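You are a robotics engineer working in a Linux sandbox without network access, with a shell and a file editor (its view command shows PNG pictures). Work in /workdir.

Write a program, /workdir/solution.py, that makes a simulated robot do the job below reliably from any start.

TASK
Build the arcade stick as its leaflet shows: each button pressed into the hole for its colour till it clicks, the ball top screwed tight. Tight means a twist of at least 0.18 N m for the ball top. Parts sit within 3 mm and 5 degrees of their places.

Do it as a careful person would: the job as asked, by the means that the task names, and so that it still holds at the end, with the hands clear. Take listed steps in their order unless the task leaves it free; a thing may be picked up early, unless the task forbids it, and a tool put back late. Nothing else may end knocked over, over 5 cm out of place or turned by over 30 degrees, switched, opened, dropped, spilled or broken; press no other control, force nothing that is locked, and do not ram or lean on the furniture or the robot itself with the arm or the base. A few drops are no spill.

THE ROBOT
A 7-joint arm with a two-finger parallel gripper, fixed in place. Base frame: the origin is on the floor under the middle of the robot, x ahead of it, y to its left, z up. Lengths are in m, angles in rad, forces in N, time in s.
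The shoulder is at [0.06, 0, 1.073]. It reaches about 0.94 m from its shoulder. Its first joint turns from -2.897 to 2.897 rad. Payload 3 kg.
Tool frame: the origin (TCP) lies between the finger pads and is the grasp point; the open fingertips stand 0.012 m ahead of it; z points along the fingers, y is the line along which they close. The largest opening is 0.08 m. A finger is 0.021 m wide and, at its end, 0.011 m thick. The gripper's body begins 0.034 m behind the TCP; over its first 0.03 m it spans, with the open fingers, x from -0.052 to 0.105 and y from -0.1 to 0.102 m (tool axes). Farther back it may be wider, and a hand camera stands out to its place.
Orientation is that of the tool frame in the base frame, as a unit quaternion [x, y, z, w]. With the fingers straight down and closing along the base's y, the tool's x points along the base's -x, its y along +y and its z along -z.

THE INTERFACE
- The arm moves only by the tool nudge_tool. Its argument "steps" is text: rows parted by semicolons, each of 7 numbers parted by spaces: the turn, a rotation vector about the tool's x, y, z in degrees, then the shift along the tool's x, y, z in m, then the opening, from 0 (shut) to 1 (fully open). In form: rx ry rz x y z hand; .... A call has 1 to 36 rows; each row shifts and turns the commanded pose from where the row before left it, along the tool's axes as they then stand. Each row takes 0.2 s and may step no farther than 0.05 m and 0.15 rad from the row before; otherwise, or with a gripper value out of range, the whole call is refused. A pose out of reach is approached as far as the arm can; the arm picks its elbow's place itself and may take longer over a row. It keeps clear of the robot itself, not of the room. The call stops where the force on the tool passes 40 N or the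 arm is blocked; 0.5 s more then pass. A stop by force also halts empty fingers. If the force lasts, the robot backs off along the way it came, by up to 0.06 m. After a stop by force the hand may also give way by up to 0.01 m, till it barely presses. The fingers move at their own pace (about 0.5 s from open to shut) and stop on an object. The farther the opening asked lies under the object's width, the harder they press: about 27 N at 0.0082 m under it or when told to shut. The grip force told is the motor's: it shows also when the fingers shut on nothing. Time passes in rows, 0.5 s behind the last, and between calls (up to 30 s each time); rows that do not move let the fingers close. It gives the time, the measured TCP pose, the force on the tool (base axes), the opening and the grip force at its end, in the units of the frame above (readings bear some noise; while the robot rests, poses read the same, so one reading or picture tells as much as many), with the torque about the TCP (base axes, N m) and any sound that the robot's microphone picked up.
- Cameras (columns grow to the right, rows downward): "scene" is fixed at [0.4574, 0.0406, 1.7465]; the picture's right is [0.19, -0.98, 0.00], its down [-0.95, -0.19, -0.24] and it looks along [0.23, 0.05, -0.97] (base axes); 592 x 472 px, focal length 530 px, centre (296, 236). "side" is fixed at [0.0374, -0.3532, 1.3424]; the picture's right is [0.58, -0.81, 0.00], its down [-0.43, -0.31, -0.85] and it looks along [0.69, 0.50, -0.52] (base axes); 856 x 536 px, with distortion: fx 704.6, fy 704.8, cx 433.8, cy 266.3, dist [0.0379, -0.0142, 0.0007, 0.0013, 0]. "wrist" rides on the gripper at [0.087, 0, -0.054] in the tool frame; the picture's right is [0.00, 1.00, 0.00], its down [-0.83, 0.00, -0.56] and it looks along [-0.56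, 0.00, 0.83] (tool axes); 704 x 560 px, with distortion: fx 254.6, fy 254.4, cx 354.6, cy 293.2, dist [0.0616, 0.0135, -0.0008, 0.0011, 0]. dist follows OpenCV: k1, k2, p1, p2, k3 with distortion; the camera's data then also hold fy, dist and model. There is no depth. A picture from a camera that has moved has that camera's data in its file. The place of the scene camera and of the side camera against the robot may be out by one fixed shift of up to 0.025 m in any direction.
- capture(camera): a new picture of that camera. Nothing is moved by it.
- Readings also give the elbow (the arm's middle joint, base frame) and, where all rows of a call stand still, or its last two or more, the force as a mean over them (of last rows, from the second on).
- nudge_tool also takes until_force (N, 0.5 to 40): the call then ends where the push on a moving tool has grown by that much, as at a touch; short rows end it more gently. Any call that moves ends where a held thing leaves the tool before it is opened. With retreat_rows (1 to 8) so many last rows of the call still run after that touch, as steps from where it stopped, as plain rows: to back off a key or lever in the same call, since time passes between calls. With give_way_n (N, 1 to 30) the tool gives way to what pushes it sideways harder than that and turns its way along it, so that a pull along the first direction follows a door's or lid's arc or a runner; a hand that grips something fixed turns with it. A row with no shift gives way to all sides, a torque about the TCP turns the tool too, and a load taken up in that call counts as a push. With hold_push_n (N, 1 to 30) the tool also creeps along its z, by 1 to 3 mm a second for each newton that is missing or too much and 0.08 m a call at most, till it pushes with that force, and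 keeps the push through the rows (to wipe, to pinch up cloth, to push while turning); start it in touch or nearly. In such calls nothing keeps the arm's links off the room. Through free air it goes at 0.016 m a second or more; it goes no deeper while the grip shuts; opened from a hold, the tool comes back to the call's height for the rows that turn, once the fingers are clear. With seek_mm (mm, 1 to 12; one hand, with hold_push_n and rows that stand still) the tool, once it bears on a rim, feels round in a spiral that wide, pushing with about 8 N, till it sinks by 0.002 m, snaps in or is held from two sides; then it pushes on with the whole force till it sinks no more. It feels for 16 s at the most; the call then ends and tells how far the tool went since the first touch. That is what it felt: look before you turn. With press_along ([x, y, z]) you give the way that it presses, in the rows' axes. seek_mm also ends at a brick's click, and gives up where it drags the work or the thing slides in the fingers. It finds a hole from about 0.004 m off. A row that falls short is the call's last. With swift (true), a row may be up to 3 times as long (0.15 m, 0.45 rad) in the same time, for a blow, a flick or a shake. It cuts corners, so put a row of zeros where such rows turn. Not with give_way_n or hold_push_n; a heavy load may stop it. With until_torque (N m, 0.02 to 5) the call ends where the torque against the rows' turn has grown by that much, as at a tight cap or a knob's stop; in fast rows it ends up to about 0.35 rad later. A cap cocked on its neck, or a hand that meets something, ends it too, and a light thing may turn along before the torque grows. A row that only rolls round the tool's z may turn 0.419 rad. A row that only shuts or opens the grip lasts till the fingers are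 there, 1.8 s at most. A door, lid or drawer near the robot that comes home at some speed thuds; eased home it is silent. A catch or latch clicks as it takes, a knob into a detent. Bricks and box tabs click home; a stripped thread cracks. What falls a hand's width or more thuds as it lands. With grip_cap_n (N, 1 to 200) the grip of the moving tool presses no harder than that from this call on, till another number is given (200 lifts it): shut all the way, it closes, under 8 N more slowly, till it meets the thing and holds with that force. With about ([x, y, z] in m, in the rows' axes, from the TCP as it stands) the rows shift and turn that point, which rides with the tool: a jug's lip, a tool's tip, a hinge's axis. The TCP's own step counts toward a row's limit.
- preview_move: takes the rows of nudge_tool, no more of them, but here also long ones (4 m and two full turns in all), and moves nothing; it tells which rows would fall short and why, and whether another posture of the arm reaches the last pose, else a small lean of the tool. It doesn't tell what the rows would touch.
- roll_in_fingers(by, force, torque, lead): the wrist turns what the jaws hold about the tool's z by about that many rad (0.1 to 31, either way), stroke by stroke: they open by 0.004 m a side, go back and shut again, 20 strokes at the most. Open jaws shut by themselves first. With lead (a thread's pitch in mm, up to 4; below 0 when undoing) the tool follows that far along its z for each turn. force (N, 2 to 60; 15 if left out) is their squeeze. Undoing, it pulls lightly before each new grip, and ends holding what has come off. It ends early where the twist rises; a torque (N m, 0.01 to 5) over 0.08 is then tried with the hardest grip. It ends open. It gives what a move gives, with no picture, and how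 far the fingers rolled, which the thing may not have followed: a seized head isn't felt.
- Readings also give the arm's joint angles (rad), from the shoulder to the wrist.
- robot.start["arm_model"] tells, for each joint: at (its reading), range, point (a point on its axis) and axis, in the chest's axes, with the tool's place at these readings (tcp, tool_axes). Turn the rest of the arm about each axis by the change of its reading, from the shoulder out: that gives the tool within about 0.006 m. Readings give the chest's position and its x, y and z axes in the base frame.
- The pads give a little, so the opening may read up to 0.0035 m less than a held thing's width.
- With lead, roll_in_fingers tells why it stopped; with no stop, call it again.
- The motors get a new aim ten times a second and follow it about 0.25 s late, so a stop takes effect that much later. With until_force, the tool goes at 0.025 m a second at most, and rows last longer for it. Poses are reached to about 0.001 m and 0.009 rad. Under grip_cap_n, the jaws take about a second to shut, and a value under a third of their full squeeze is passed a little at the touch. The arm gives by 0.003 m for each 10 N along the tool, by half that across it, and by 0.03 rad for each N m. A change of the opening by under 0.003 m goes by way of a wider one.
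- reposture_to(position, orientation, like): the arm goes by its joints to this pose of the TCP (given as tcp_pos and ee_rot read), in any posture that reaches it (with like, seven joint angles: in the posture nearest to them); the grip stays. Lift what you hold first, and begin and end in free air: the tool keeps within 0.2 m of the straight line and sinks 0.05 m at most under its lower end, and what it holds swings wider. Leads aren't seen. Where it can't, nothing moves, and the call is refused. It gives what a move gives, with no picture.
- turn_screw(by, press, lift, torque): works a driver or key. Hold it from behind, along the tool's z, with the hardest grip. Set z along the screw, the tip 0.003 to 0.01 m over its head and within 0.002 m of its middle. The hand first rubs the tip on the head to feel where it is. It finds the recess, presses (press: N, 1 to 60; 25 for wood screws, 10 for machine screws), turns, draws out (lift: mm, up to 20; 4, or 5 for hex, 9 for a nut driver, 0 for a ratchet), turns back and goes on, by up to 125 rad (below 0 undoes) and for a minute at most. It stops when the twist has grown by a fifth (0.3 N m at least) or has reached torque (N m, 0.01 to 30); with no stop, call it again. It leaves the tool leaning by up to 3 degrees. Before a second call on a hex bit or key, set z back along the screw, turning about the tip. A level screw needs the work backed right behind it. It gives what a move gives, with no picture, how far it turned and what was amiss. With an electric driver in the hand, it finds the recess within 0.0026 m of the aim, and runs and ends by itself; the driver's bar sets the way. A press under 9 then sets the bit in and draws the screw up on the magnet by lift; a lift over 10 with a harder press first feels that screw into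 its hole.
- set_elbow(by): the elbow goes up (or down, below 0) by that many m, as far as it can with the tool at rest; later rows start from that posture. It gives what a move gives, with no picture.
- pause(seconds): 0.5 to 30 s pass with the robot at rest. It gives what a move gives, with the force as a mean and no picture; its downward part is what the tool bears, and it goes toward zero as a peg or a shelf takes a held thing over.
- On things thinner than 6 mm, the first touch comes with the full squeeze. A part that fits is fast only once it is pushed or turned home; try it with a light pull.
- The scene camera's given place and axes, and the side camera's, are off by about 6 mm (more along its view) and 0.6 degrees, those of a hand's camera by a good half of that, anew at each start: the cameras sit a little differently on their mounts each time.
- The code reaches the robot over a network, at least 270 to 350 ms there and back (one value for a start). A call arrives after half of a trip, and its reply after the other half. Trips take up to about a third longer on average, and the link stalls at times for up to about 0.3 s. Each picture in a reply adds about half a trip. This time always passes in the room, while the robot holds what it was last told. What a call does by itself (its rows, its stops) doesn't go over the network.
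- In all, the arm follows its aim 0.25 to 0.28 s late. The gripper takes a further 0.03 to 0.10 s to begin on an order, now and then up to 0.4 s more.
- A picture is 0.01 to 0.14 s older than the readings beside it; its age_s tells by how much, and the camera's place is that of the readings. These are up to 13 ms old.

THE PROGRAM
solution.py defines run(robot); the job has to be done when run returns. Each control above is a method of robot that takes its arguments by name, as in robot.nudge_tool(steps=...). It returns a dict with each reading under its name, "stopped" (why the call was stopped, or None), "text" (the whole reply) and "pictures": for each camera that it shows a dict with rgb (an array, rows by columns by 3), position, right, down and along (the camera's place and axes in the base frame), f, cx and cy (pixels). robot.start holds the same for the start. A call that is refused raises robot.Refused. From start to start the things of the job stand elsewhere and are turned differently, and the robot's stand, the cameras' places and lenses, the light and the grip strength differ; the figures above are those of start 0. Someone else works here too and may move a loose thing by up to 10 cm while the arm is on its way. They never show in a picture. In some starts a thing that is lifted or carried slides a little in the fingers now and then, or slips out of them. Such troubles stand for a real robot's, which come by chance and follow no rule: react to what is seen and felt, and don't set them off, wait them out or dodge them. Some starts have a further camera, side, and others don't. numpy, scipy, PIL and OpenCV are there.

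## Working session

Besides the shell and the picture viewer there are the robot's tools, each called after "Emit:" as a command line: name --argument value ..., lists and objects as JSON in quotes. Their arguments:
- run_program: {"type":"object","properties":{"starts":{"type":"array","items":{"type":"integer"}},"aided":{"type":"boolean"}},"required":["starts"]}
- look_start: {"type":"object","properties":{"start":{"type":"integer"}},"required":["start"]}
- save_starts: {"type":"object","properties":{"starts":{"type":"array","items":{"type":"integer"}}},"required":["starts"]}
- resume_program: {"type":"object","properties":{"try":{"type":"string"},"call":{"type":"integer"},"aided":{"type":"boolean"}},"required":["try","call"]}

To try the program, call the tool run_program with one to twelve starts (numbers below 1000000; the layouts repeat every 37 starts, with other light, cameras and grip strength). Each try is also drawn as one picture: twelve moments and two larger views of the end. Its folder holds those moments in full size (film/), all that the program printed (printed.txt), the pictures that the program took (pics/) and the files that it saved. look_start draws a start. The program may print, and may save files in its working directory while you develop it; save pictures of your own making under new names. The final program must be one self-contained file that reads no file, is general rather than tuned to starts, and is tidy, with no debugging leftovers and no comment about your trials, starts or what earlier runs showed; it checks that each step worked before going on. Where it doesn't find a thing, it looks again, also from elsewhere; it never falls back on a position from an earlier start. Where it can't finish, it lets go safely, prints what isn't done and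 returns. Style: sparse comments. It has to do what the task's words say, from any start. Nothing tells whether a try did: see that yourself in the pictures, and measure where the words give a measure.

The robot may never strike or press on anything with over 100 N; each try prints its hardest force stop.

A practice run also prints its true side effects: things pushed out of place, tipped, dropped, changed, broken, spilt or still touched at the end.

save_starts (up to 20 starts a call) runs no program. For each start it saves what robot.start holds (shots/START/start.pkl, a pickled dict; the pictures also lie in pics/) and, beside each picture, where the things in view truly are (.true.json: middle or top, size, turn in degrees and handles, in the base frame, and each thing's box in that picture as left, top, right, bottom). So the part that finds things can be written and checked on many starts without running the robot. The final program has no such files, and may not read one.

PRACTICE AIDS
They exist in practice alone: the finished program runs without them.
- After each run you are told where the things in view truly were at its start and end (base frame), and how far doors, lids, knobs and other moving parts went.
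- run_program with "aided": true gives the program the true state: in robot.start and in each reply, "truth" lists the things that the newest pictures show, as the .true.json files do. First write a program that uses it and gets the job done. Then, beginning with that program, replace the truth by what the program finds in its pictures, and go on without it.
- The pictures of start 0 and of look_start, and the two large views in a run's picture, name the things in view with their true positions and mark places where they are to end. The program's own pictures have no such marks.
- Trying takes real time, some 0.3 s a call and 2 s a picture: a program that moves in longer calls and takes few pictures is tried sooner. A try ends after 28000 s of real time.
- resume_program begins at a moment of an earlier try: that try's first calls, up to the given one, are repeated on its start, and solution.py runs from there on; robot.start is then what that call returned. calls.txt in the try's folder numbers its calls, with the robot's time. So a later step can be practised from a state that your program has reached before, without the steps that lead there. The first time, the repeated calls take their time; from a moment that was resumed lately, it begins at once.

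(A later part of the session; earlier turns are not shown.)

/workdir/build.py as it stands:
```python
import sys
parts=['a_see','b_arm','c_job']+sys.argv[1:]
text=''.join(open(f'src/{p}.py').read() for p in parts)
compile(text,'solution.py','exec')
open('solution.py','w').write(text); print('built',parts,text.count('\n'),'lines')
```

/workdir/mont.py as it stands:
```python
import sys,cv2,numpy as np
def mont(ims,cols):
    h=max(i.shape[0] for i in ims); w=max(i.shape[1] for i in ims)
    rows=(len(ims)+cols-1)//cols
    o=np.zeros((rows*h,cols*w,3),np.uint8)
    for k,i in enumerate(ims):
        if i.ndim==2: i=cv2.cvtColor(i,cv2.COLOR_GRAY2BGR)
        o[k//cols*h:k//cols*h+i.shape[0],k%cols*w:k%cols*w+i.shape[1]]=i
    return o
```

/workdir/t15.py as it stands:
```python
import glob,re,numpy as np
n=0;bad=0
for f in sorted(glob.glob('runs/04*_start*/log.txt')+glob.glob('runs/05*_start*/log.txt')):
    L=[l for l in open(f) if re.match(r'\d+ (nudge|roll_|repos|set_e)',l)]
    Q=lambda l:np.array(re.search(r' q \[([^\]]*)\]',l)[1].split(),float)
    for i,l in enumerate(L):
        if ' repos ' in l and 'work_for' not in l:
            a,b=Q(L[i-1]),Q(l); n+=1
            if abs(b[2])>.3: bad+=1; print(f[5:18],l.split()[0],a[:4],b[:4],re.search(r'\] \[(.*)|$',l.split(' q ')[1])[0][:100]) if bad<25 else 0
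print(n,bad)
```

Emit:
run_program --starts '[404,179,238,127,392,376,373,183,407,411,415,419]' --aided true

```text
start 404: the program ran to its end; ended at 1223 s after 306 calls; force stops 1, the hardest at 40 N; side effects: none; picture: runs/053_start404/film.png
truly, at the start (base frame, m): arcade stick case middle [0.46, 0.204, 0.786], turned 17.0 degrees; shaft sleeve middle [0.381, 0.47, 0.754], turned 37.0 degrees; dust washer middle [0.568, 0.485, 0.763], turned -90.0 degrees; arcade button middle [0.463, 0.472, 0.753], turned 105.0 degrees; arcade button middle [0.653, 0.501, 0.753], turned 21.0 degrees; arcade button middle [0.414, 0.538, 0.753], turned 167.0 degrees; arcade button middle [0.295, 0.584, 0.753], turned -10.0 degrees; arcade button middle [0.303, 0.412, 0.753], turned -76.0 degrees; arcade button middle [0.648, 0.622, 0.753], turned -6.0 degrees; arcade button middle [0.387, 0.605, 0.753], turned 10.0 degrees; arcade button middle [0.486, 0.578, 0.753], turned 174.0 degrees; small start button middle [0.37, 0.42, 0.753], turned 41.0 degrees; ball top middle [0.634, 0.387, 0.756], turned -53.0 degrees; peg stand middle [0.568, 0.49, 0.753], turned -90.0 degrees
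truly, at the end (base frame, m): arcade stick case middle [0.458, 0.203, 0.786], turned 17.0 degrees; shaft sleeve middle [0.379, 0.171, 0.808], turned 37.0 degrees; dust washer middle [0.379, 0.171, 0.795], turned -90.0 degrees; arcade button middle [0.525, 0.205, 0.789], turned 102.0 degrees; arcade button middle [0.486, 0.233, 0.789], turned 13.0 degrees; arcade button middle [0.463, 0.17, 0.789], turned 108.0 degrees; arcade button middle [0.491, 0.194, 0.789], turned -74.0 degrees; arcade button middle [0.52, 0.244, 0.789], turned -77.0 degrees; arcade button middle [0.557, 0.249, 0.789], turned -59.0 degrees; arcade button middle [0.458, 0.21, 0.789], turned 11.0 degrees; arcade button middle [0.562, 0.21, 0.789], turned 177.0 degrees; small start button middle [0.408, 0.257, 0.789], turned 42.0 degrees; ball top middle [0.379, 0.17, 0.838], turned 43.0 degrees; memory stick middle [0.448, 0.019, 0.769], turned -90.0 degrees; thumb nut middle [0.325, 0.02, 0.762], turned -90.0 degrees; thumb nut middle [0.325, -0.016, 0.762], turned -90.0 degrees
The arcade stick is built.
calls 306 pics 85 simt 1221.8 cpu 224

start 179: the program ran to its end; ended at 1253 s after 320 calls; force stops 2, the hardest at 40 N; side effects: none; picture: runs/053_start179/film.png
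truly, at the start (base frame, m): arcade stick case middle [0.332, 0.299, 0.786], turned -46.0 degrees; shaft sleeve middle [0.168, 0.482, 0.754], turned -172.0 degrees; dust washer middle [0.263, 0.591, 0.763], turned -49.0 degrees; arcade button middle [0.081, 0.528, 0.753], turned 127.0 degrees; arcade button middle [0.203, 0.439, 0.753], turned -104.0 degrees; arcade button middle [0.154, 0.569, 0.753], turned 67.0 degrees; arcade button middle [0.068, 0.673, 0.753], turned -179.0 degrees; arcade button middle [0.259, 0.706, 0.753], turned -2.0 degrees; arcade button middle [0.09, 0.356, 0.753], turned -95.0 degrees; arcade button middle [0.249, 0.499, 0.753], turned 126.0 degrees; arcade button middle [0.155, 0.407, 0.753], turned -131.0 degrees; small start button middle [0.019, 0.583, 0.753], turned 91.0 degrees; ball top middle [0.12, 0.633, 0.756], turned -44.0 degrees; memory stick middle [0.516, 0.189, 0.769], turned -45.0 degrees; glue stick middle [0.643, 0.382, 0.788], turned -45.0 degrees; memory stick middle [0.551, 0.153, 0.769], turned -45.0 degrees
truly, at the end (base frame, m): arcade stick case middle [0.331, 0.297, 0.786], turned -45.0 degrees; shaft sleeve middle [0.265, 0.351, 0.808], turned -170.0 degrees; dust washer middle [0.265, 0.351, 0.795], turned -48.0 degrees; arcade button middle [0.363, 0.238, 0.789], turned 128.0 degrees; arcade button middle [0.384, 0.208, 0.789], turned 166.0 degrees; arcade button middle [0.395, 0.261, 0.789], turned 67.0 degrees; arcade button middle [0.337, 0.264, 0.789], turned -134.0 degrees; arcade button middle [0.304, 0.277, 0.789], turned 1.0 degrees; arcade button middle [0.417, 0.231, 0.789], turned -152.0 degrees; arcade button middle [0.336, 0.3, 0.789], turned 124.0 degrees; arcade button middle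 [0.37, 0.286, 0.789], turned -130.0 degrees; small start button middle [0.355, 0.366, 0.789], turned 94.0 degrees; ball top middle [0.265, 0.351, 0.838], turned -17.0 degrees; peg stand middle [0.26, 0.595, 0.753], turned -49.0 degrees; memory stick middle [0.516, 0.189, 0.769], turned -45.0 degrees; thumb nut middle [0.428, 0.103, 0.762], turned -45.0 degrees
The arcade stick is built.
calls 320 pics 88 simt 1252.2 cpu 227

start 238: the program ran to its end; ended at 1231 s after 313 calls; force stops 4, the hardest at 40 N; side effects: none; picture: runs/053_start238/film.png
truly, at the start (base frame, m): arcade stick case middle [0.389, 0.212, 0.786], turned 85.0 degrees; shaft sleeve middle [0.456, 0.58, 0.754], turned 152.0 degrees; dust washer middle [0.627, 0.435, 0.763], turned -92.0 degrees; arcade button middle [0.394, 0.595, 0.753], turned 4.0 degrees; arcade button middle [0.394, 0.455, 0.753], turned 34.0 degrees; arcade button middle [0.586, 0.25, 0.753], turned -46.0 degrees; arcade button middle [0.575, 0.626, 0.753], turned -138.0 degrees; arcade button middle [0.66, 0.623, 0.753], turned 132.0 degrees; arcade button middle [0.333, 0.471, 0.753], turned 143.0 degrees; arcade button middle [0.294, 0.575, 0.753], turned 53.0 degrees; arcade button middle [0.49, 0.474, 0.753], turned 105.0 degrees; small start button middle [0.53, 0.361, 0.753], turned -104.0 degrees; ball top middle [0.495, 0.652, 0.756], turned -93.0 degrees
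truly, at the end (base frame, m): arcade stick case middle [0.389, 0.211, 0.786], turned 85.0 degrees; shaft sleeve middle [0.39, 0.126, 0.808], turned 152.0 degrees; dust washer middle [0.39, 0.126, 0.795], turned -92.0 degrees; arcade button middle [0.413, 0.274, 0.789], turned 5.0 degrees; arcade button middle [0.372, 0.248, 0.789], turned 91.0 degrees; arcade button middle [0.375, 0.284, 0.789], turned -13.0 degrees; arcade button middle [0.41, 0.238, 0.789], turned -138.0 degrees; arcade button middle [0.422, 0.204, 0.789], turned 122.0 degrees; arcade button middle [0.384, 0.319, 0.789], turned 144.0 degrees; arcade button middle [0.383, 0.214, 0.789], turned 53.0 degrees; arcade button middle [0.422, 0.309, 0.789], turned 105.0 degrees; small start button middle [0.321, 0.185, 0.789], turned -105.0 degrees; ball top middle [0.39, 0.126, 0.838], turned 10.0 degrees; memory stick middle [0.448, 0.019, 0.769], turned -90.0 degrees; thumb nut middle [0.325, 0.02, 0.762], turned -90.0 degrees; thumb nut middle [0.325, -0.016, 0.762], turned -90.0 degrees
The arcade stick is built.
calls 313 pics 83 simt 1230.3 cpu 250

start 127: the program ran to its end; ended at 1246 s after 319 calls; force stops 0; side effects: none; picture: runs/053_start127/film.png
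truly, at the start (base frame, m): arcade stick case middle [0.389, 0.212, 0.786], turned 85.0 degrees; shaft sleeve middle [0.457, 0.58, 0.754], turned 152.0 degrees; dust washer middle [0.627, 0.435, 0.763], turned -92.0 degrees; arcade button middle [0.394, 0.594, 0.753], turned 4.0 degrees; arcade button middle [0.394, 0.455, 0.753], turned 34.0 degrees; arcade button middle [0.586, 0.25, 0.753], turned -47.0 degrees; arcade button middle [0.575, 0.626, 0.753], turned -138.0 degrees; arcade button middle [0.661, 0.623, 0.753], turned 132.0 degrees; arcade button middle [0.333, 0.471, 0.753], turned 143.0 degrees; arcade button middle [0.294, 0.575, 0.753], turned 53.0 degrees; arcade button middle [0.491, 0.474, 0.753], turned 105.0 degrees; small start button middle [0.53, 0.36, 0.753], turned -104.0 degrees; ball top middle [0.495, 0.652, 0.756], turned -93.0 degrees; peg stand middle [0.627, 0.44, 0.753], turned -92.0 degrees
truly, at the end (base frame, m): arcade stick case middle [0.389, 0.212, 0.786], turned 85.0 degrees; shaft sleeve middle [0.389, 0.126, 0.808], turned 152.0 degrees; dust washer middle [0.39, 0.126, 0.795], turned -92.0 degrees; arcade button middle [0.413, 0.274, 0.789], turned 6.0 degrees; arcade button middle [0.372, 0.249, 0.789], turned -52.0 degrees; arcade button middle [0.375, 0.285, 0.789], turned -12.0 degrees; arcade button middle [0.41, 0.238, 0.789], turned -139.0 degrees; arcade button middle [0.421, 0.204, 0.789], turned 170.0 degrees; arcade button middle [0.384, 0.32, 0.789], turned 142.0 degrees; arcade button middle [0.383, 0.214, 0.789], turned 53.0 degrees; arcade button middle [0.422, 0.31, 0.789], turned 104.0 degrees; small start button middle [0.32, 0.185, 0.789], turned -104.0 degrees; ball top middle [0.389, 0.126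, 0.838], turned 14.0 degrees; memory stick middle [0.448, 0.019, 0.769], turned -90.0 degrees; thumb nut middle [0.325, 0.02, 0.762], turned -90.0 degrees; thumb nut middle [0.325, -0.016, 0.762], turned -90.0 degrees
The arcade stick is built.
calls 319 pics 84 simt 1245.2 cpu 249

start 392: the program ran to its end; ended at 1411 s after 354 calls; force stops 0; side effects: none; picture: runs/053_start392/film.png
truly, at the start (base frame, m): arcade stick case middle [0.384, 0.222, 0.786], turned -90.0 degrees; shaft sleeve middle [0.352, 0.632, 0.754], turned 64.0 degrees; dust washer middle [0.568, 0.485, 0.763], turned -90.0 degrees; arcade button middle [0.371, 0.436, 0.753], turned -47.0 degrees; arcade button middle [0.295, 0.538, 0.753], turned -55.0 degrees; arcade button middle [0.406, 0.591, 0.753], turned 107.0 degrees; arcade button middle [0.635, 0.512, 0.753], turned -125.0 degrees; arcade button middle [0.646, 0.369, 0.753], turned 72.0 degrees; arcade button middle [0.642, 0.583, 0.753], turned 119.0 degrees; arcade button middle [0.501, 0.618, 0.753], turned -113.0 degrees; arcade button middle [0.562, 0.639, 0.753], turned 103.0 degrees; small start button middle [0.56, 0.338, 0.753], turned -18.0 degrees; ball top middle [0.474, 0.487, 0.756], turned 64.0 degrees; memory stick middle [0.448, 0.019, 0.769], turned -90.0 degrees; thumb nut middle [0.325, 0.02, 0.762], turned -90.0 degrees; memory stick middle [0.448, -0.031, 0.769], turned -90.0 degrees
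truly, at the end (base frame, m): arcade stick case middle [0.384, 0.222, 0.786], turned -90.0 degrees; shaft sleeve middle [0.375, 0.306, 0.808], turned 64.0 degrees; dust washer middle [0.375, 0.306, 0.795], turned -90.0 degrees; arcade button middle [0.39, 0.22, 0.789], turned -47.0 degrees; arcade button middle [0.404, 0.186, 0.789], turned -142.0 degrees; arcade button middle [0.351, 0.226, 0.789], turned 107.0 degrees; arcade button middle [0.399, 0.114, 0.789], turned -171.0 degrees; arcade button middle [0.404, 0.15, 0.789], turned 20.0 degrees; arcade button middle [0.365, 0.193, 0.789], turned 140.0 degrees; arcade button middle [0.365, 0.157, 0.789], turned -115.0 degrees; arcade button middle [0.36, 0.121, 0.789], turned 156.0 degrees; small start button middle [0.45, 0.254, 0.789], turned -17.0 degrees; ball top middle [0.375, 0.307, 0.838], turned 156.0 degrees; peg stand middle [0.568, 0.49, 0.753], turned -90.0 degrees; thumb nut middle [0.325, 0.02, 0.762], turned -90.0 degrees; memory stick middle [0.448, 0.019, 0.769], turned -90.0 degrees
again@158: the part slipped
The arcade stick is built.
calls 354 pics 101 simt 1410.6 cpu 258

start 376: the program ran to its end; ended at 1172 s after 289 calls; force stops 0; side effects: none; picture: runs/053_start376/film.png
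truly, at the start (base frame, m): arcade stick case middle [0.391, 0.271, 0.786], turned -89.0 degrees; shaft sleeve middle [0.43, 0.547, 0.754], turned -110.0 degrees; dust washer middle [0.541, 0.497, 0.763], turned -90.0 degrees; arcade button middle [0.32, 0.478, 0.753], turned 65.0 degrees; arcade button middle [0.393, 0.673, 0.753], turned -56.0 degrees; arcade button middle [0.628, 0.444, 0.753], turned -134.0 degrees; arcade button middle [0.455, 0.615, 0.753], turned 71.0 degrees; arcade button middle [0.369, 0.583, 0.753], turned 70.0 degrees; arcade button middle [0.653, 0.609, 0.753], turned -13.0 degrees; arcade button middle [0.428, 0.49, 0.753], turned -91.0 degrees; arcade button middle [0.59, 0.241, 0.753], turned -18.0 degrees; small start button middle [0.655, 0.314, 0.753], turned -160.0 degrees; ball top middle [0.568, 0.645, 0.756], turned -73.0 degrees; peg stand middle [0.541, 0.502, 0.753], turned -90.0 degrees
truly, at the end (base frame, m): arcade stick case middle [0.39, 0.27, 0.786], turned -88.0 degrees; shaft sleeve middle [0.379, 0.356, 0.808], turned -110.0 degrees; dust washer middle [0.38, 0.356, 0.795], turned -89.0 degrees; arcade button middle [0.373, 0.205, 0.789], turned 35.0 degrees; arcade button middle [0.368, 0.169, 0.789], turned -18.0 degrees; arcade button middle [0.412, 0.2, 0.789], turned -167.0 degrees; arcade button middle [0.407, 0.163, 0.789], turned 71.0 degrees; arcade button middle [0.357, 0.275, 0.789], turned 3.0 degrees; arcade button middle [0.372, 0.241, 0.789], turned -61.0 degrees; arcade button middle [0.396, 0.269, 0.789], turned -91.0 degrees; arcade button middle [0.411, 0.236, 0.789], turned -18.0 degrees; small start button middle [0.455, 0.304, 0.789], turned -160.0 degrees; ball top middle [0.379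, 0.355, 0.838], turned 22.0 degrees; peg stand middle [0.541, 0.502, 0.753], turned -90.0 degrees; thumb nut middle [0.325, 0.02, 0.762], turned -90.0 degrees; memory stick middle [0.448, 0.019, 0.769], turned -90.0 degrees
The arcade stick is built.
calls 289 pics 76 simt 1171.6 cpu 204

start 373: the program ran to its end; ended at 1125 s after 285 calls; force stops 1, the hardest at 40 N; side effects: none; picture: runs/053_start373/film.png
truly, at the start (base frame, m): arcade stick case middle [0.486, 0.129, 0.786], turned -89.0 degrees; shaft sleeve middle [0.672, 0.204, 0.754], turned 65.0 degrees; dust washer middle [0.668, 0.385, 0.763], turned -90.0 degrees; arcade button middle [0.765, 0.319, 0.753], turned 10.0 degrees; arcade button middle [0.505, 0.374, 0.753], turned -103.0 degrees; arcade button middle [0.641, 0.254, 0.753], turned -108.0 degrees; arcade button middle [0.444, 0.477, 0.753], turned 87.0 degrees; arcade button middle [0.764, 0.422, 0.753], turned -14.0 degrees; arcade button middle [0.417, 0.348, 0.753], turned 4.0 degrees; arcade button middle [0.414, 0.411, 0.753], turned -153.0 degrees; arcade button middle [0.533, 0.493, 0.753], turned -11.0 degrees; small start button middle [0.519, 0.317, 0.753], turned -143.0 degrees; ball top middle [0.71, 0.536, 0.756], turned 62.0 degrees
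truly, at the end (base frame, m): arcade stick case middle [0.486, 0.129, 0.786], turned -89.0 degrees; shaft sleeve middle [0.476, 0.214, 0.808], turned 63.0 degrees; dust washer middle [0.476, 0.214, 0.795], turned -89.0 degrees; arcade button middle [0.492, 0.127, 0.789], turned 10.0 degrees; arcade button middle [0.507, 0.094, 0.789], turned -171.0 degrees; arcade button middle [0.508, 0.058, 0.789], turned 168.0 degrees; arcade button middle [0.468, 0.1, 0.789], turned 86.0 degrees; arcade button middle [0.453, 0.133, 0.789], turned -12.0 degrees; arcade button middle [0.502, 0.022, 0.789], turned -26.0 degrees; arcade button middle [0.468, 0.064, 0.789], turned -152.0 degrees; arcade button middle [0.463, 0.028, 0.789], turned -2.0 degrees; small start button middle [0.552, 0.162, 0.789], turned -143.0 degrees; ball top middle [0.477, 0.214, 0.838], turned -165.0 degrees; peg stand middle [0.668, 0.39, 0.753], turned -90.0 degrees; thumb nut middle [0.425, -0.08, 0.762], turned -90.0 degrees; memory stick middle [0.548, -0.081, 0.769], turned -90.0 degrees
The arcade stick is built.
calls 285 pics 74 simt 1124.6 cpu 196

start 183: the program ran to its end; ended at 1468 s after 359 calls; force stops 2, the hardest at 40 N; side effects: none; picture: runs/053_start183/film.png
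truly, at the start (base frame, m): arcade stick case middle [0.45, -0.136, 0.786], turned -137.0 degrees; shaft sleeve middle [0.642, -0.053, 0.747], turned 30.0 degrees; dust washer middle [0.736, -0.046, 0.763], turned -146.0 degrees; arcade button middle [0.667, -0.234, 0.753], turned 172.0 degrees; arcade button middle [0.486, 0.083, 0.753], turned -131.0 degrees; arcade button middle [0.79, 0.115, 0.753], turned 8.0 degrees; arcade button middle [0.66, 0.068, 0.753], turned 121.0 degrees; arcade button middle [0.554, 0.138, 0.753], turned 137.0 degrees; arcade button middle [0.754, -0.158, 0.753], turned 70.0 degrees; arcade button middle [0.604, -0.197, 0.753], turned -163.0 degrees; arcade button middle [0.89, 0.016, 0.753], turned -143.0 degrees; small start button middle [0.595, -0.027, 0.753], turned 118.0 degrees; ball top middle [0.697, 0.216, 0.756], turned 30.0 degrees
truly, at the end (base frame, m): arcade stick case middle [0.449, -0.135, 0.786], turned -137.0 degrees; shaft sleeve middle [0.506, -0.071, 0.808], turned -96.0 degrees; dust washer middle [0.506, -0.072, 0.795], turned -144.0 degrees; arcade button middle [0.389, -0.166, 0.789], turned 171.0 degrees; arcade button middle [0.437, -0.174, 0.789], turned -130.0 degrees; arcade button middle [0.43, -0.108, 0.789], turned -81.0 degrees; arcade button middle [0.415, -0.141, 0.789], turned 123.0 degrees; arcade button middle [0.411, -0.199, 0.789], turned 31.0 degrees; arcade button middle [0.38, -0.219, 0.789], turned 3.0 degrees; arcade button middle [0.452, -0.141, 0.789], turned -163.0 degrees; arcade button middle [0.359, -0.186, 0.789], turned -176.0 degrees; small start button middle [0.517, -0.161, 0.789], turned 122.0 degrees; ball top middle [0.505, -0.071, 0.838], turned 93.0 degrees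; peg stand middle [0.741, -0.044, 0.753], turned -146.0 degrees; memory stick middle [0.33, -0.304, 0.769], turned -135.0 degrees; thumb nut middle [0.244, -0.216, 0.762], turned -135.0 degrees
The arcade stick is built.
calls 359 pics 98 simt 1466.8 cpu 281

start 407: the program ran to its end; ended at 1047 s after 262 calls; force stops 0; side effects: none; picture: runs/053_start407/film.png
truly, at the start (base frame, m): arcade stick case middle [0.562, -0.096, 0.786], turned -53.0 degrees; shaft sleeve middle [0.57, 0.194, 0.754], turned -110.0 degrees; dust washer middle [0.814, 0.008, 0.763], turned -141.0 degrees; arcade button middle [0.649, 0.067, 0.753], turned -121.0 degrees; arcade button middle [0.734, 0.172, 0.753], turned -131.0 degrees; arcade button middle [0.861, -0.074, 0.753], turned -81.0 degrees; arcade button middle [0.77, 0.266, 0.753], turned 176.0 degrees; arcade button middle [0.803, 0.17, 0.753], turned -137.0 degrees; arcade button middle [0.707, 0.118, 0.753], turned 83.0 degrees; arcade button middle [0.912, 0.138, 0.753], turned -89.0 degrees; arcade button middle [0.655, 0.196, 0.753], turned 33.0 degrees; small start button middle [0.928, 0.002, 0.753], turned 171.0 degrees; ball top middle [0.802, -0.116, 0.756], turned 39.0 degrees
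truly, at the end (base frame, m): arcade stick case middle [0.561, -0.096, 0.786], turned -53.0 degrees; shaft sleeve middle [0.503, -0.034, 0.808], turned -110.0 degrees; dust washer middle [0.503, -0.034, 0.795], turned -141.0 degrees; arcade button middle [0.567, -0.094, 0.789], turned -120.0 degrees; arcade button middle [0.602, -0.191, 0.789], turned -132.0 degrees; arcade button middle [0.62, -0.141, 0.789], turned -95.0 degrees; arcade button middle [0.563, -0.13, 0.789], turned -161.0 degrees; arcade button middle [0.531, -0.112, 0.789], turned -135.0 degrees; arcade button middle [0.637, -0.173, 0.789], turned 33.0 degrees; arcade button middle [0.584, -0.159, 0.789], turned -128.0 degrees; arcade button middle [0.598, -0.112, 0.789], turned -13.0 degrees; small start button middle [0.594, -0.031, 0.789], turned 175.0 degrees; ball top middle [0.503, -0.033, 0.838], turned 118.0 degrees; thumb nut middle [0.315, -0.145, 0.762], turned -135.0 degrees; memory stick middle [0.401, -0.233, 0.769], turned -135.0 degrees; thumb nut middle [0.289, -0.17, 0.762], turned -135.0 degrees
The arcade stick is built.
calls 262 pics 69 simt 1046.7 cpu 175

start 411: the program ran to its end; ended at 1130 s after 292 calls; force stops 1, the hardest at 40 N; side effects: none; picture: runs/053_start411/film.png
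truly, at the start (base frame, m): arcade stick case middle [0.441, 0.195, 0.786], turned -89.0 degrees; shaft sleeve middle [0.682, 0.452, 0.754], turned 176.0 degrees; dust washer middle [0.618, 0.435, 0.763], turned -90.0 degrees; arcade button middle [0.47, 0.472, 0.753], turned 133.0 degrees; arcade button middle [0.378, 0.39, 0.753], turned 105.0 degrees; arcade button middle [0.693, 0.392, 0.753], turned -167.0 degrees; arcade button middle [0.352, 0.479, 0.753], turned -84.0 degrees; arcade button middle [0.412, 0.526, 0.753], turned -88.0 degrees; arcade button middle [0.673, 0.226, 0.753], turned 126.0 degrees; arcade button middle [0.538, 0.48, 0.753], turned -6.0 degrees; arcade button middle [0.451, 0.401, 0.753], turned -101.0 degrees; small start button middle [0.351, 0.565, 0.753], turned 21.0 degrees; ball top middle [0.409, 0.598, 0.756], turned 118.0 degrees
truly, at the end (base frame, m): arcade stick case middle [0.437, 0.195, 0.786], turned -88.0 degrees; shaft sleeve middle [0.426, 0.279, 0.808], turned 153.0 degrees; dust washer middle [0.426, 0.28, 0.795], turned -101.0 degrees; arcade button middle [0.421, 0.129, 0.789], turned 127.0 degrees; arcade button middle [0.416, 0.093, 0.789], turned 121.0 degrees; arcade button middle [0.46, 0.124, 0.789], turned -115.0 degrees; arcade button middle [0.419, 0.165, 0.789], turned -75.0 degrees; arcade button middle [0.404, 0.198, 0.789], turned -139.0 degrees; arcade button middle [0.455, 0.088, 0.789], turned 149.0 degrees; arcade button middle [0.443, 0.193, 0.789], turned -5.0 degrees; arcade button middle [0.459, 0.16, 0.789], turned -73.0 degrees; small start button middle [0.502, 0.229, 0.789], turned 23.0 degrees; ball top middle [0.426, 0.279, 0.838], turned 148.0 degrees; peg stand middle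 [0.618, 0.44, 0.753], turned -90.0 degrees; thumb nut middle [0.375, -0.03, 0.762], turned -90.0 degrees; memory stick middle [0.498, -0.031, 0.769], turned -90.0 degrees
The arcade stick is built.
calls 292 pics 80 simt 1128.9 cpu 207

start 415: the program ran to its end; ended at 1099 s after 274 calls; force stops 1, the hardest at 40 N; side effects: none; picture: runs/053_start415/film.png
truly, at the start (base frame, m): arcade stick case middle [0.446, 0.156, 0.786], turned 17.0 degrees; shaft sleeve middle [0.465, 0.61, 0.754], turned 109.0 degrees; dust washer middle [0.504, 0.432, 0.763], turned -83.0 degrees; arcade button middle [0.595, 0.471, 0.753], turned 106.0 degrees; arcade button middle [0.364, 0.389, 0.753], turned 107.0 degrees; arcade button middle [0.622, 0.571, 0.753], turned -73.0 degrees; arcade button middle [0.296, 0.556, 0.753], turned -64.0 degrees; arcade button middle [0.414, 0.602, 0.753], turned 115.0 degrees; arcade button middle [0.509, 0.587, 0.753], turned -9.0 degrees; arcade button middle [0.331, 0.491, 0.753], turned -21.0 degrees; arcade button middle [0.407, 0.512, 0.753], turned -21.0 degrees; small start button middle [0.425, 0.374, 0.753], turned 68.0 degrees; ball top middle [0.399, 0.449, 0.756], turned -66.0 degrees; memory stick middle [0.448, -0.031, 0.769], turned -90.0 degrees; memory stick middle [0.448, -0.081, 0.769], turned -90.0 degrees; glue stick middle [0.675, 0.015, 0.788], turned -90.0 degrees
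truly, at the end (base frame, m): arcade stick case middle [0.446, 0.155, 0.786], turned 17.0 degrees; shaft sleeve middle [0.367, 0.122, 0.808], turned 127.0 degrees; dust washer middle [0.367, 0.122, 0.795], turned -83.0 degrees; arcade button middle [0.446, 0.162, 0.789], turned 106.0 degrees; arcade button middle [0.474, 0.185, 0.789], turned 106.0 degrees; arcade button middle [0.508, 0.196, 0.789], turned -148.0 degrees; arcade button middle [0.479, 0.146, 0.789], turned -47.0 degrees; arcade button middle [0.451, 0.122, 0.789], turned 116.0 degrees; arcade button middle [0.544, 0.201, 0.789], turned -82.0 degrees; arcade button middle [0.513, 0.156, 0.789], turned -73.0 degrees; arcade button middle [0.549, 0.161, 0.789], turned -18.0 degrees; small start button middle [0.396, 0.209, 0.789], turned 69.0 degrees; ball top middle [0.367, 0.123, 0.838], turned 24.0 degrees; thumb nut middle [0.325, -0.03, 0.762], turned -90.0 degrees; memory stick middle [0.448, -0.031, 0.769], turned -90.0 degrees; thumb nut middle [0.325, -0.066, 0.762], turned -90.0 degrees
The arcade stick is built.
calls 274 pics 70 simt 1098.2 cpu 184

start 419: the program ran to its end; ended at 1070 s after 275 calls; force stops 1, the hardest at 40 N; side effects: none; picture: runs/053_start419/film.png
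truly, at the start (base frame, m): arcade stick case middle [0.353, 0.386, 0.786], turned -42.0 degrees; shaft sleeve middle [0.178, 0.66, 0.754], turned -77.0 degrees; dust washer middle [0.253, 0.716, 0.763], turned -45.0 degrees; arcade button middle [0.084, 0.621, 0.753], turned 134.0 degrees; arcade button middle [0.158, 0.464, 0.753], turned 134.0 degrees; arcade button middle [0.158, 0.551, 0.753], turned 177.0 degrees; arcade button middle [0.0, 0.619, 0.753], turned 55.0 degrees; arcade button middle [0.071, 0.493, 0.753], turned -67.0 degrees; arcade button middle [0.492, 0.499, 0.753], turned -165.0 degrees; arcade button middle [0.025, 0.557, 0.753], turned 147.0 degrees; arcade button middle [0.134, 0.797, 0.753], turned 136.0 degrees; small start button middle [0.126, 0.402, 0.753], turned -173.0 degrees; ball top middle [0.107, 0.703, 0.756], turned -170.0 degrees; thumb nut middle [0.428, 0.173, 0.762], turned -45.0 degrees; memory stick middle [0.516, 0.259, 0.769], turned -45.0 degrees; thumb nut middle [0.453, 0.148, 0.762], turned -45.0 degrees
truly, at the end (base frame, m): arcade stick case middle [0.353, 0.386, 0.786], turned -42.0 degrees; shaft sleeve middle [0.284, 0.436, 0.808], turned -77.0 degrees; dust washer middle [0.284, 0.437, 0.795], turned -45.0 degrees; arcade button middle [0.358, 0.389, 0.789], turned 134.0 degrees; arcade button middle [0.411, 0.3, 0.789], turned 130.0 degrees; arcade button middle [0.419, 0.353, 0.789], turned 177.0 degrees; arcade button middle [0.361, 0.352, 0.789], turned 17.0 degrees; arcade button middle [0.327, 0.364, 0.789], turned -121.0 degrees; arcade button middle [0.442, 0.324, 0.789], turned -124.0 degrees; arcade button middle [0.388, 0.328, 0.789], turned 87.0 degrees; arcade button middle [0.393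, 0.377, 0.789], turned 135.0 degrees; small start button middle [0.373, 0.456, 0.789], turned -173.0 degrees; ball top middle [0.284, 0.436, 0.838], turned -137.0 degrees; memory stick middle [0.516, 0.259, 0.769], turned -45.0 degrees; peg stand middle [0.249, 0.72, 0.753], turned -45.0 degrees; thumb nut middle [0.428, 0.173, 0.762], turned -45.0 degrees
The arcade stick is built.
calls 275 pics 74 simt 1069.8 cpu 192
```

```bash
cd /workdir && cp -r src src_053 && cat fin.py | head -40; python fin.py 053 2>&1 | tail -20; sed -i "s#glob.glob('runs/04\*_start\*/log.txt')+glob.glob('runs/05\*_start\*/log.txt')#glob.glob('runs/053_start*/log.txt')#" t15.py; python t15.py; grep -h "roll_" runs/053_start*/log.txt | cut -c1-330 | head -30
```

```text
import sys,glob,cv2
from mont import *
ims=[]
for d in sorted(glob.glob(f'runs/{sys.argv[1]}_start*')):
    f=sorted(glob.glob(d+'/pics/*wrist.png'))[-1]
    im=cv2.resize(cv2.imread(f)[40:440,100:620],(364,280),interpolation=cv2.INTER_AREA); cv2.putText(im,d[14:],(5,20),0,.6,(0,0,255),2); ims.append(im)
cv2.imwrite('v/a.png',mont(ims,4))
20 0
314 roll_ tighten<fit<build t1204 rows 1 [389.3 126.4 840.8] F [0.5, -1.1, -0.8] Mz 0.03 w51.6 q [0.13 -0.03 0.25 2.87 0.02 0.30 1.70] ['mean force: [0.12, 0.14, 0.08]', 'fingers rolled: 16.406', 'strokes: 6'] 
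315 roll_ tighten<fit<build t1238 rows 1 [389.6 126.3 840. ] F [0.3, -0.8, -0.8] Mz 0.04 w51.6 q [0.17 -0.02 0.20 2.87 0.05 0.29 0.45] ['mean force: [-0.05, -0.05, 0.08]', 'fingers rolled: 5.411', 'strokes: 4', 'stopped: the twist at the wrist rose to the torque asked for'] the twist at the wrist rose to the torque asked for
315 roll_ tighten<fit<build t1208 rows 1 [265.2 352.  841.5] F [0.3, -0.2, -0.5] Mz 0.0 w51.2 q [0.75 0.09 0.28 2.70 -0.09 0.35 1.78] ['mean force: [0.06, -0.26, -0.1]', 'fingers rolled: 16.406', 'strokes: 6'] 
316 roll_ tighten<fit<build t1245 rows 1 [265.3 351.6 840.7] F [-0.4, 0.6, 0.4] Mz 0.0 w51.3 q [0.62 0.10 0.40 2.70 -0.13 0.36 0.78] ['mean force: [-0.15, 0.16, 0.12]', 'fingers rolled: 5.445', 'strokes: 4', 'stopped: the twist at the wrist rose to the torque asked for'] the twist at the wrist rose to the torque asked for
354 roll_ tighten<fit<build t1422 rows 1 [506.6 -71.8 843.5] F [0.1, -0.2, -0.8] Mz 0.01 w51.2 q [0.16 0.18 -0.30 2.56 0.14 0.41 1.78] ['mean force: [-0.54, 0.22, 0.17]', 'fingers rolled: 16.581', 'strokes: 6'] 
355 roll_ tighten<fit<build t1458 rows 1 [505.5 -71.2 842.9] F [0.4, 0.4, 0.4] Mz -0.02 w51.1 q [-0.01 0.17 -0.14 2.56 0.07 0.41 0.55] ['mean force: [0.21, -0.13, -0.07]', 'fingers rolled: 5.411', 'strokes: 4', 'stopped: the twist at the wrist rose to the torque asked for'] the twist at the wrist rose to the torque asked for
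308 roll_ tighten<fit<build t1186 rows 1 [390.5 126.3 840.3] F [0.4, 0.9, -0.4] Mz -0.02 w51.8 q [0.12 -0.02 0.25 2.87 -0.02 0.29 1.74] ['mean force: [-0.04, -0.05, 0.26]', 'fingers rolled: 16.406', 'strokes: 6'] 
309 roll_ tighten<fit<build t1223 rows 1 [390.4 125.9 839.1] F [0.7, -0.6, 1.4] Mz -0.02 w51.9 q [0.16 -0.02 0.20 2.87 -0.08 0.29 0.53] ['mean force: [0.19, -0.02, -0.12]', 'fingers rolled: 5.428', 'strokes: 4', 'stopped: the twist at the wrist rose to the torque asked for'] the twist at the wrist rose to the torque asked for
280 roll_ tighten<fit<build t1081 rows 1 [476.6 213.4 842.1] F [1.2, -0.3, -0.5] Mz 0.01 w51.4 q [0.54 0.21 -0.06 2.51 0.03 0.42 1.86] ['mean force: [0.0, -0.03, -0.27]', 'fingers rolled: 16.581', 'strokes: 6'] 
281 roll_ tighten<fit<build t1117 rows 1 [476.6 213.7 841.7] F [0.6, -0.3, 0.4] Mz -0.01 w51.8 q [0.32 0.21 0.15 2.51 -0.05 0.41 0.52] ['mean force: [0.03, 0.13, 0.04]', 'fingers rolled: 5.445', 'strokes: 4', 'stopped: the twist at the wrist rose to the torque asked for'] the twist at the wrist rose to the torque asked for
284 roll_ tighten<fit<build t1129 rows 1 [379.3 355.3 841.4] F [0.9, 1.0, 0.4] Mz 0.0 w50.9 q [0.83 0.23 0.01 2.47 -0.02 0.45 1.82] ['mean force: [0.08, 0.18, 0.16]', 'fingers rolled: 16.406', 'strokes: 6'] 
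285 roll_ tighten<fit<build t1164 rows 1 [379.5 355.2 840.9] F [-0.2, 0.1, -0.2] Mz -0.01 w50.8 q [0.64 0.24 0.19 2.47 -0.13 0.44 0.86] ['mean force: [0.24, 0.14, 0.0]', 'fingers rolled: 5.428', 'strokes: 4', 'stopped: the twist at the wrist rose to the torque asked for'] the twist at the wrist rose to the torque asked for
349 roll_ tighten<fit<build t1366 rows 1 [374.9 306.7 841.8] F [-1.1, 0.2, 0.0] Mz 0.01 w51.1 q [0.60 0.16 0.16 2.59 -0.06 0.41 1.76] ['mean force: [0.11, 0.23, -0.43]', 'fingers rolled: 16.406', 'strokes: 6'] 
350 roll_ tighten<fit<build t1403 rows 1 [375.3 306.6 841.3] F [-0.1, -0.2, -0.8] Mz -0.04 w50.0 q [0.45 0.17 0.30 2.59 -0.12 0.41 0.57] ['mean force: [-0.27, -0.25, -0.02]', 'fingers rolled: 5.428', 'strokes: 4', 'stopped: the twist at the wrist rose to the torque asked for'] the twist at the wrist rose to the torque asked for
301 roll_ tighten<fit<build t1177 rows 1 [379.9 170.3 840.6] F [-0.6, 1.5, -0.1] Mz 0.0 w51.1 q [0.24 -0.01 0.26 2.84 0.02 0.30 1.69] ['mean force: [-0.05, -0.05, 0.0]', 'fingers rolled: 16.406', 'strokes: 6'] 
302 roll_ tighten<fit<build t1214 rows 1 [380.2 170.4 840.2] F [-0.4, -1.0, 0.1] Mz 0.03 w51.2 q [0.23 -0.00 0.26 2.85 -0.01 0.30 0.55] ['mean force: [-0.09, -0.07, 0.08]', 'fingers rolled: 5.428', 'strokes: 4', 'stopped: the twist at the wrist rose to the torque asked for'] the twist at the wrist rose to the torque asked for
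257 roll_ tighten<fit<build t1003 rows 1 [502.6 -33.3 842.8] F [0.4, -0.3, -0.4] Mz -0.02 w51.3 q [1.01 0.33 -0.99 2.55 0.61 0.50 2.06] ['mean force: [-0.25, -0.08, -0.22]', 'fingers rolled: 17.104', 'strokes: 6'] 
258 roll_ tighten<fit<build t1039 rows 1 [503.2 -33.4 841.8] F [0.3, -0.2, -0.4] Mz 0.03 w51.2 q [0.50 0.20 -0.54 2.57 0.23 0.44 0.66] ['mean force: [0.09, 0.05, -0.3]', 'fingers rolled: 5.428', 'strokes: 4', 'stopped: the twist at the wrist rose to the torque asked for'] the twist at the wrist rose to the torque asked for
287 roll_ tighten<fit<build t1086 rows 1 [426.5 278.8 841.5] F [0.4, -0.4, 0.1] Mz -0.01 w51.3 q [1.57 0.31 -0.84 2.51 0.52 0.47 2.08] ['mean force: [-0.08, -0.23, -0.11]', 'fingers rolled: 17.104', 'strokes: 6'] 
288 roll_ tighten<fit<build t1121 rows 1 [426.8 279.  840. ] F [-0.4, 0.6, 0.4] Mz -0.02 w51.3 q [1.05 0.22 -0.37 2.53 0.16 0.41 0.68] ['mean force: [-0.09, 0.02, -0.19]', 'fingers rolled: 5.428', 'strokes: 4', 'stopped: the twist at the wrist rose to the torque asked for'] the twist at the wrist rose to the torque asked for
269 roll_ tighten<fit<build t1052 rows 1 [366.9 122.5 842.1] F [0.1, -0.5, 0.0] Mz 0.0 w51.6 q [-0.01 -0.09 0.42 2.94 0.10 0.28 1.84] ['mean force: [-0.03, 0.11, 0.01]', 'fingers rolled: 16.581', 'strokes: 6'] 
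270 roll_ tighten<fit<build t1090 rows 1 [367.4 122.5 841.5] F [0.7, 1.0, 0.7] Mz -0.02 w51.2 q [0.11 -0.08 0.29 2.94 0.06 0.28 0.81] ['mean force: [0.1, -0.23, 0.03]', 'fingers rolled: 5.428', 'strokes: 4', 'stopped: the twist at the wrist rose to the torque asked for'] the twist at the wrist rose to the torque asked for
270 roll_ tighten<fit<build t1025 rows 1 [284.1 436.2 840.9] F [0.0, 0.1, 0.3] Mz -0.03 w50.7 q [0.96 0.26 0.13 2.43 -0.06 0.45 1.82] ['mean force: [-0.17, 0.01, 0.02]', 'fingers rolled: 16.406', 'strokes: 6'] 
271 roll_ tighten<fit<build t1063 rows 1 [284.1 436.3 839.6] F [-0.1, 1.0, -0.5] Mz 0.0 w50.7 q [0.74 0.28 0.33 2.43 -0.17 0.46 0.73] ['mean force: [0.04, -0.09, -0.12]', 'fingers rolled: 5.428', 'strokes: 4', 'stopped: the twist at the wrist rose to the torque asked for'] the twist at the wrist rose to the torque asked for
```

```bash
cd /workdir && python build.py && cp solution.py clean_v2.py && awk 'length>125' solution.py | wc -l && grep -n "#" solution.py | cut -c1-170 && grep -n "print(\|open(\|truth\|import " solution.py
```

```text
built ['a_see', 'b_arm', 'c_job'] 1904 lines
0
18:SIGHT_OFFSET = 1.4 * MM * UP  # the panel's edges look this much lower than they feel
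20:# The case, in its own frame: x runs from the stick to the buttons, z up from the panel.
34:# Chroma is (a, b) = (log R/G, log B/G) against the panel's white. A colour is where all its i*a + j*b > k.
52:        self.lean = (self.radius - rings[0, 1]) / self.height * 1.4  # of its axis, when it lies
66:    blur: float = 4 * MM  # how far out its place may be
67:    sight: np.ndarray = None  # the way to the camera that first saw it here
68:    confirmed: bool = False  # seen at the same place from two sides
69:    picture: "View" = None  # the piece of that first picture
70:    panel: float = 0.0  # the panel's height, if it has fallen on the case; it may reach down into a hole
168:# The leaflet's steps with each part's centre on the case: start button, far row, near row, then the shaft's parts.
652:        stray.axis = stray.axis * np.copysign(1, stray.axis[2]) if kind == "sleeve" else UP  # the others' tilt hardly shows
769:        slid = before > 0.2 and distance(frame, self.stand) > 0.02  # half hidden, it seems to slide lengthwise
846:        self.walls = normals[closed], limits[closed] + 15 * MM  # a wall may stand at any edge but the front
850:        unsure = np.where(seen > 1, 12 * MM, 60 * MM)  # beside the case, one picture's glare or shade proves nothing
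910:MAST = np.array([-0.165, 0.17])  # the scene camera's, on the robot's stand
911:STRAIGHT = 0.47  # the elbow's angle at full stretch
1111:ROOM_GAPS, DESK_GAP = slice(4), 4  # columns of Scene.gaps
1112:UPRIGHT_REACH, EASY_REACH = 0.54, 0.44  # where the upper arm stands upright, and where it leans back a little
1114:CAMERA_OFFSET = 0.087  # along the tool's x
1115:SLOW = 2 * MM  # a row's step where something might be touched
1128:        self.held = None  # a Part in the tool's frame
1132:    # Looking and moving
1259:    # Surveying
1394:    # Picking and placing
1430:            costs += 400 * (roll != 0) * np.maximum(beyond - 9 * MM, 0)  # the upper finger has to get past the rim
1583:        if by_body and part.stands:  # it stands on its head, and is to be taken from the side
1587:        shortfall = 0.8 * part.shape.radius if cornered or by_body else 2.2 * MM  # it may be held by its cap
1647:        if topples:  # it is laid down at another place, pointing at the robot, where the hand can lean far
1673:        if part.kind == "washer" and not placed.stands:  # it is tipped off its edge
1758:        if "snap" not in arm.heard and abs(proud) > 1.5 * MM:  # flush under the hardest press, it had clicked before
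1816:            self.scene.ball_evidence = 0.25 / self.false_starts  # a wrong guess, too, turns the hole into view
1842:            return False  # all of its kind show more plainly on the desk
6:import copy
7:from dataclasses import dataclass, field, replace
8:from itertools import chain, product
10:import cv2
11:import numpy as np
12:from scipy.ndimage import map_coordinates
13:from scipy.spatial.transform import Rotation
693:        if not ring.any() or ground[ring].mean() < 0.4 or not (among_clutter or self.in_open(view, spot)):
755:    def in_open(self, view, point):
1900:        print("The arcade stick is built.")
1902:        print(f"Stopped: {trouble}.")
1903:        print("Not done:", ", ".join(kind + " button" * (kind in BUTTONS) for kind, _ in STEPS[builder.scene.done:]))
```

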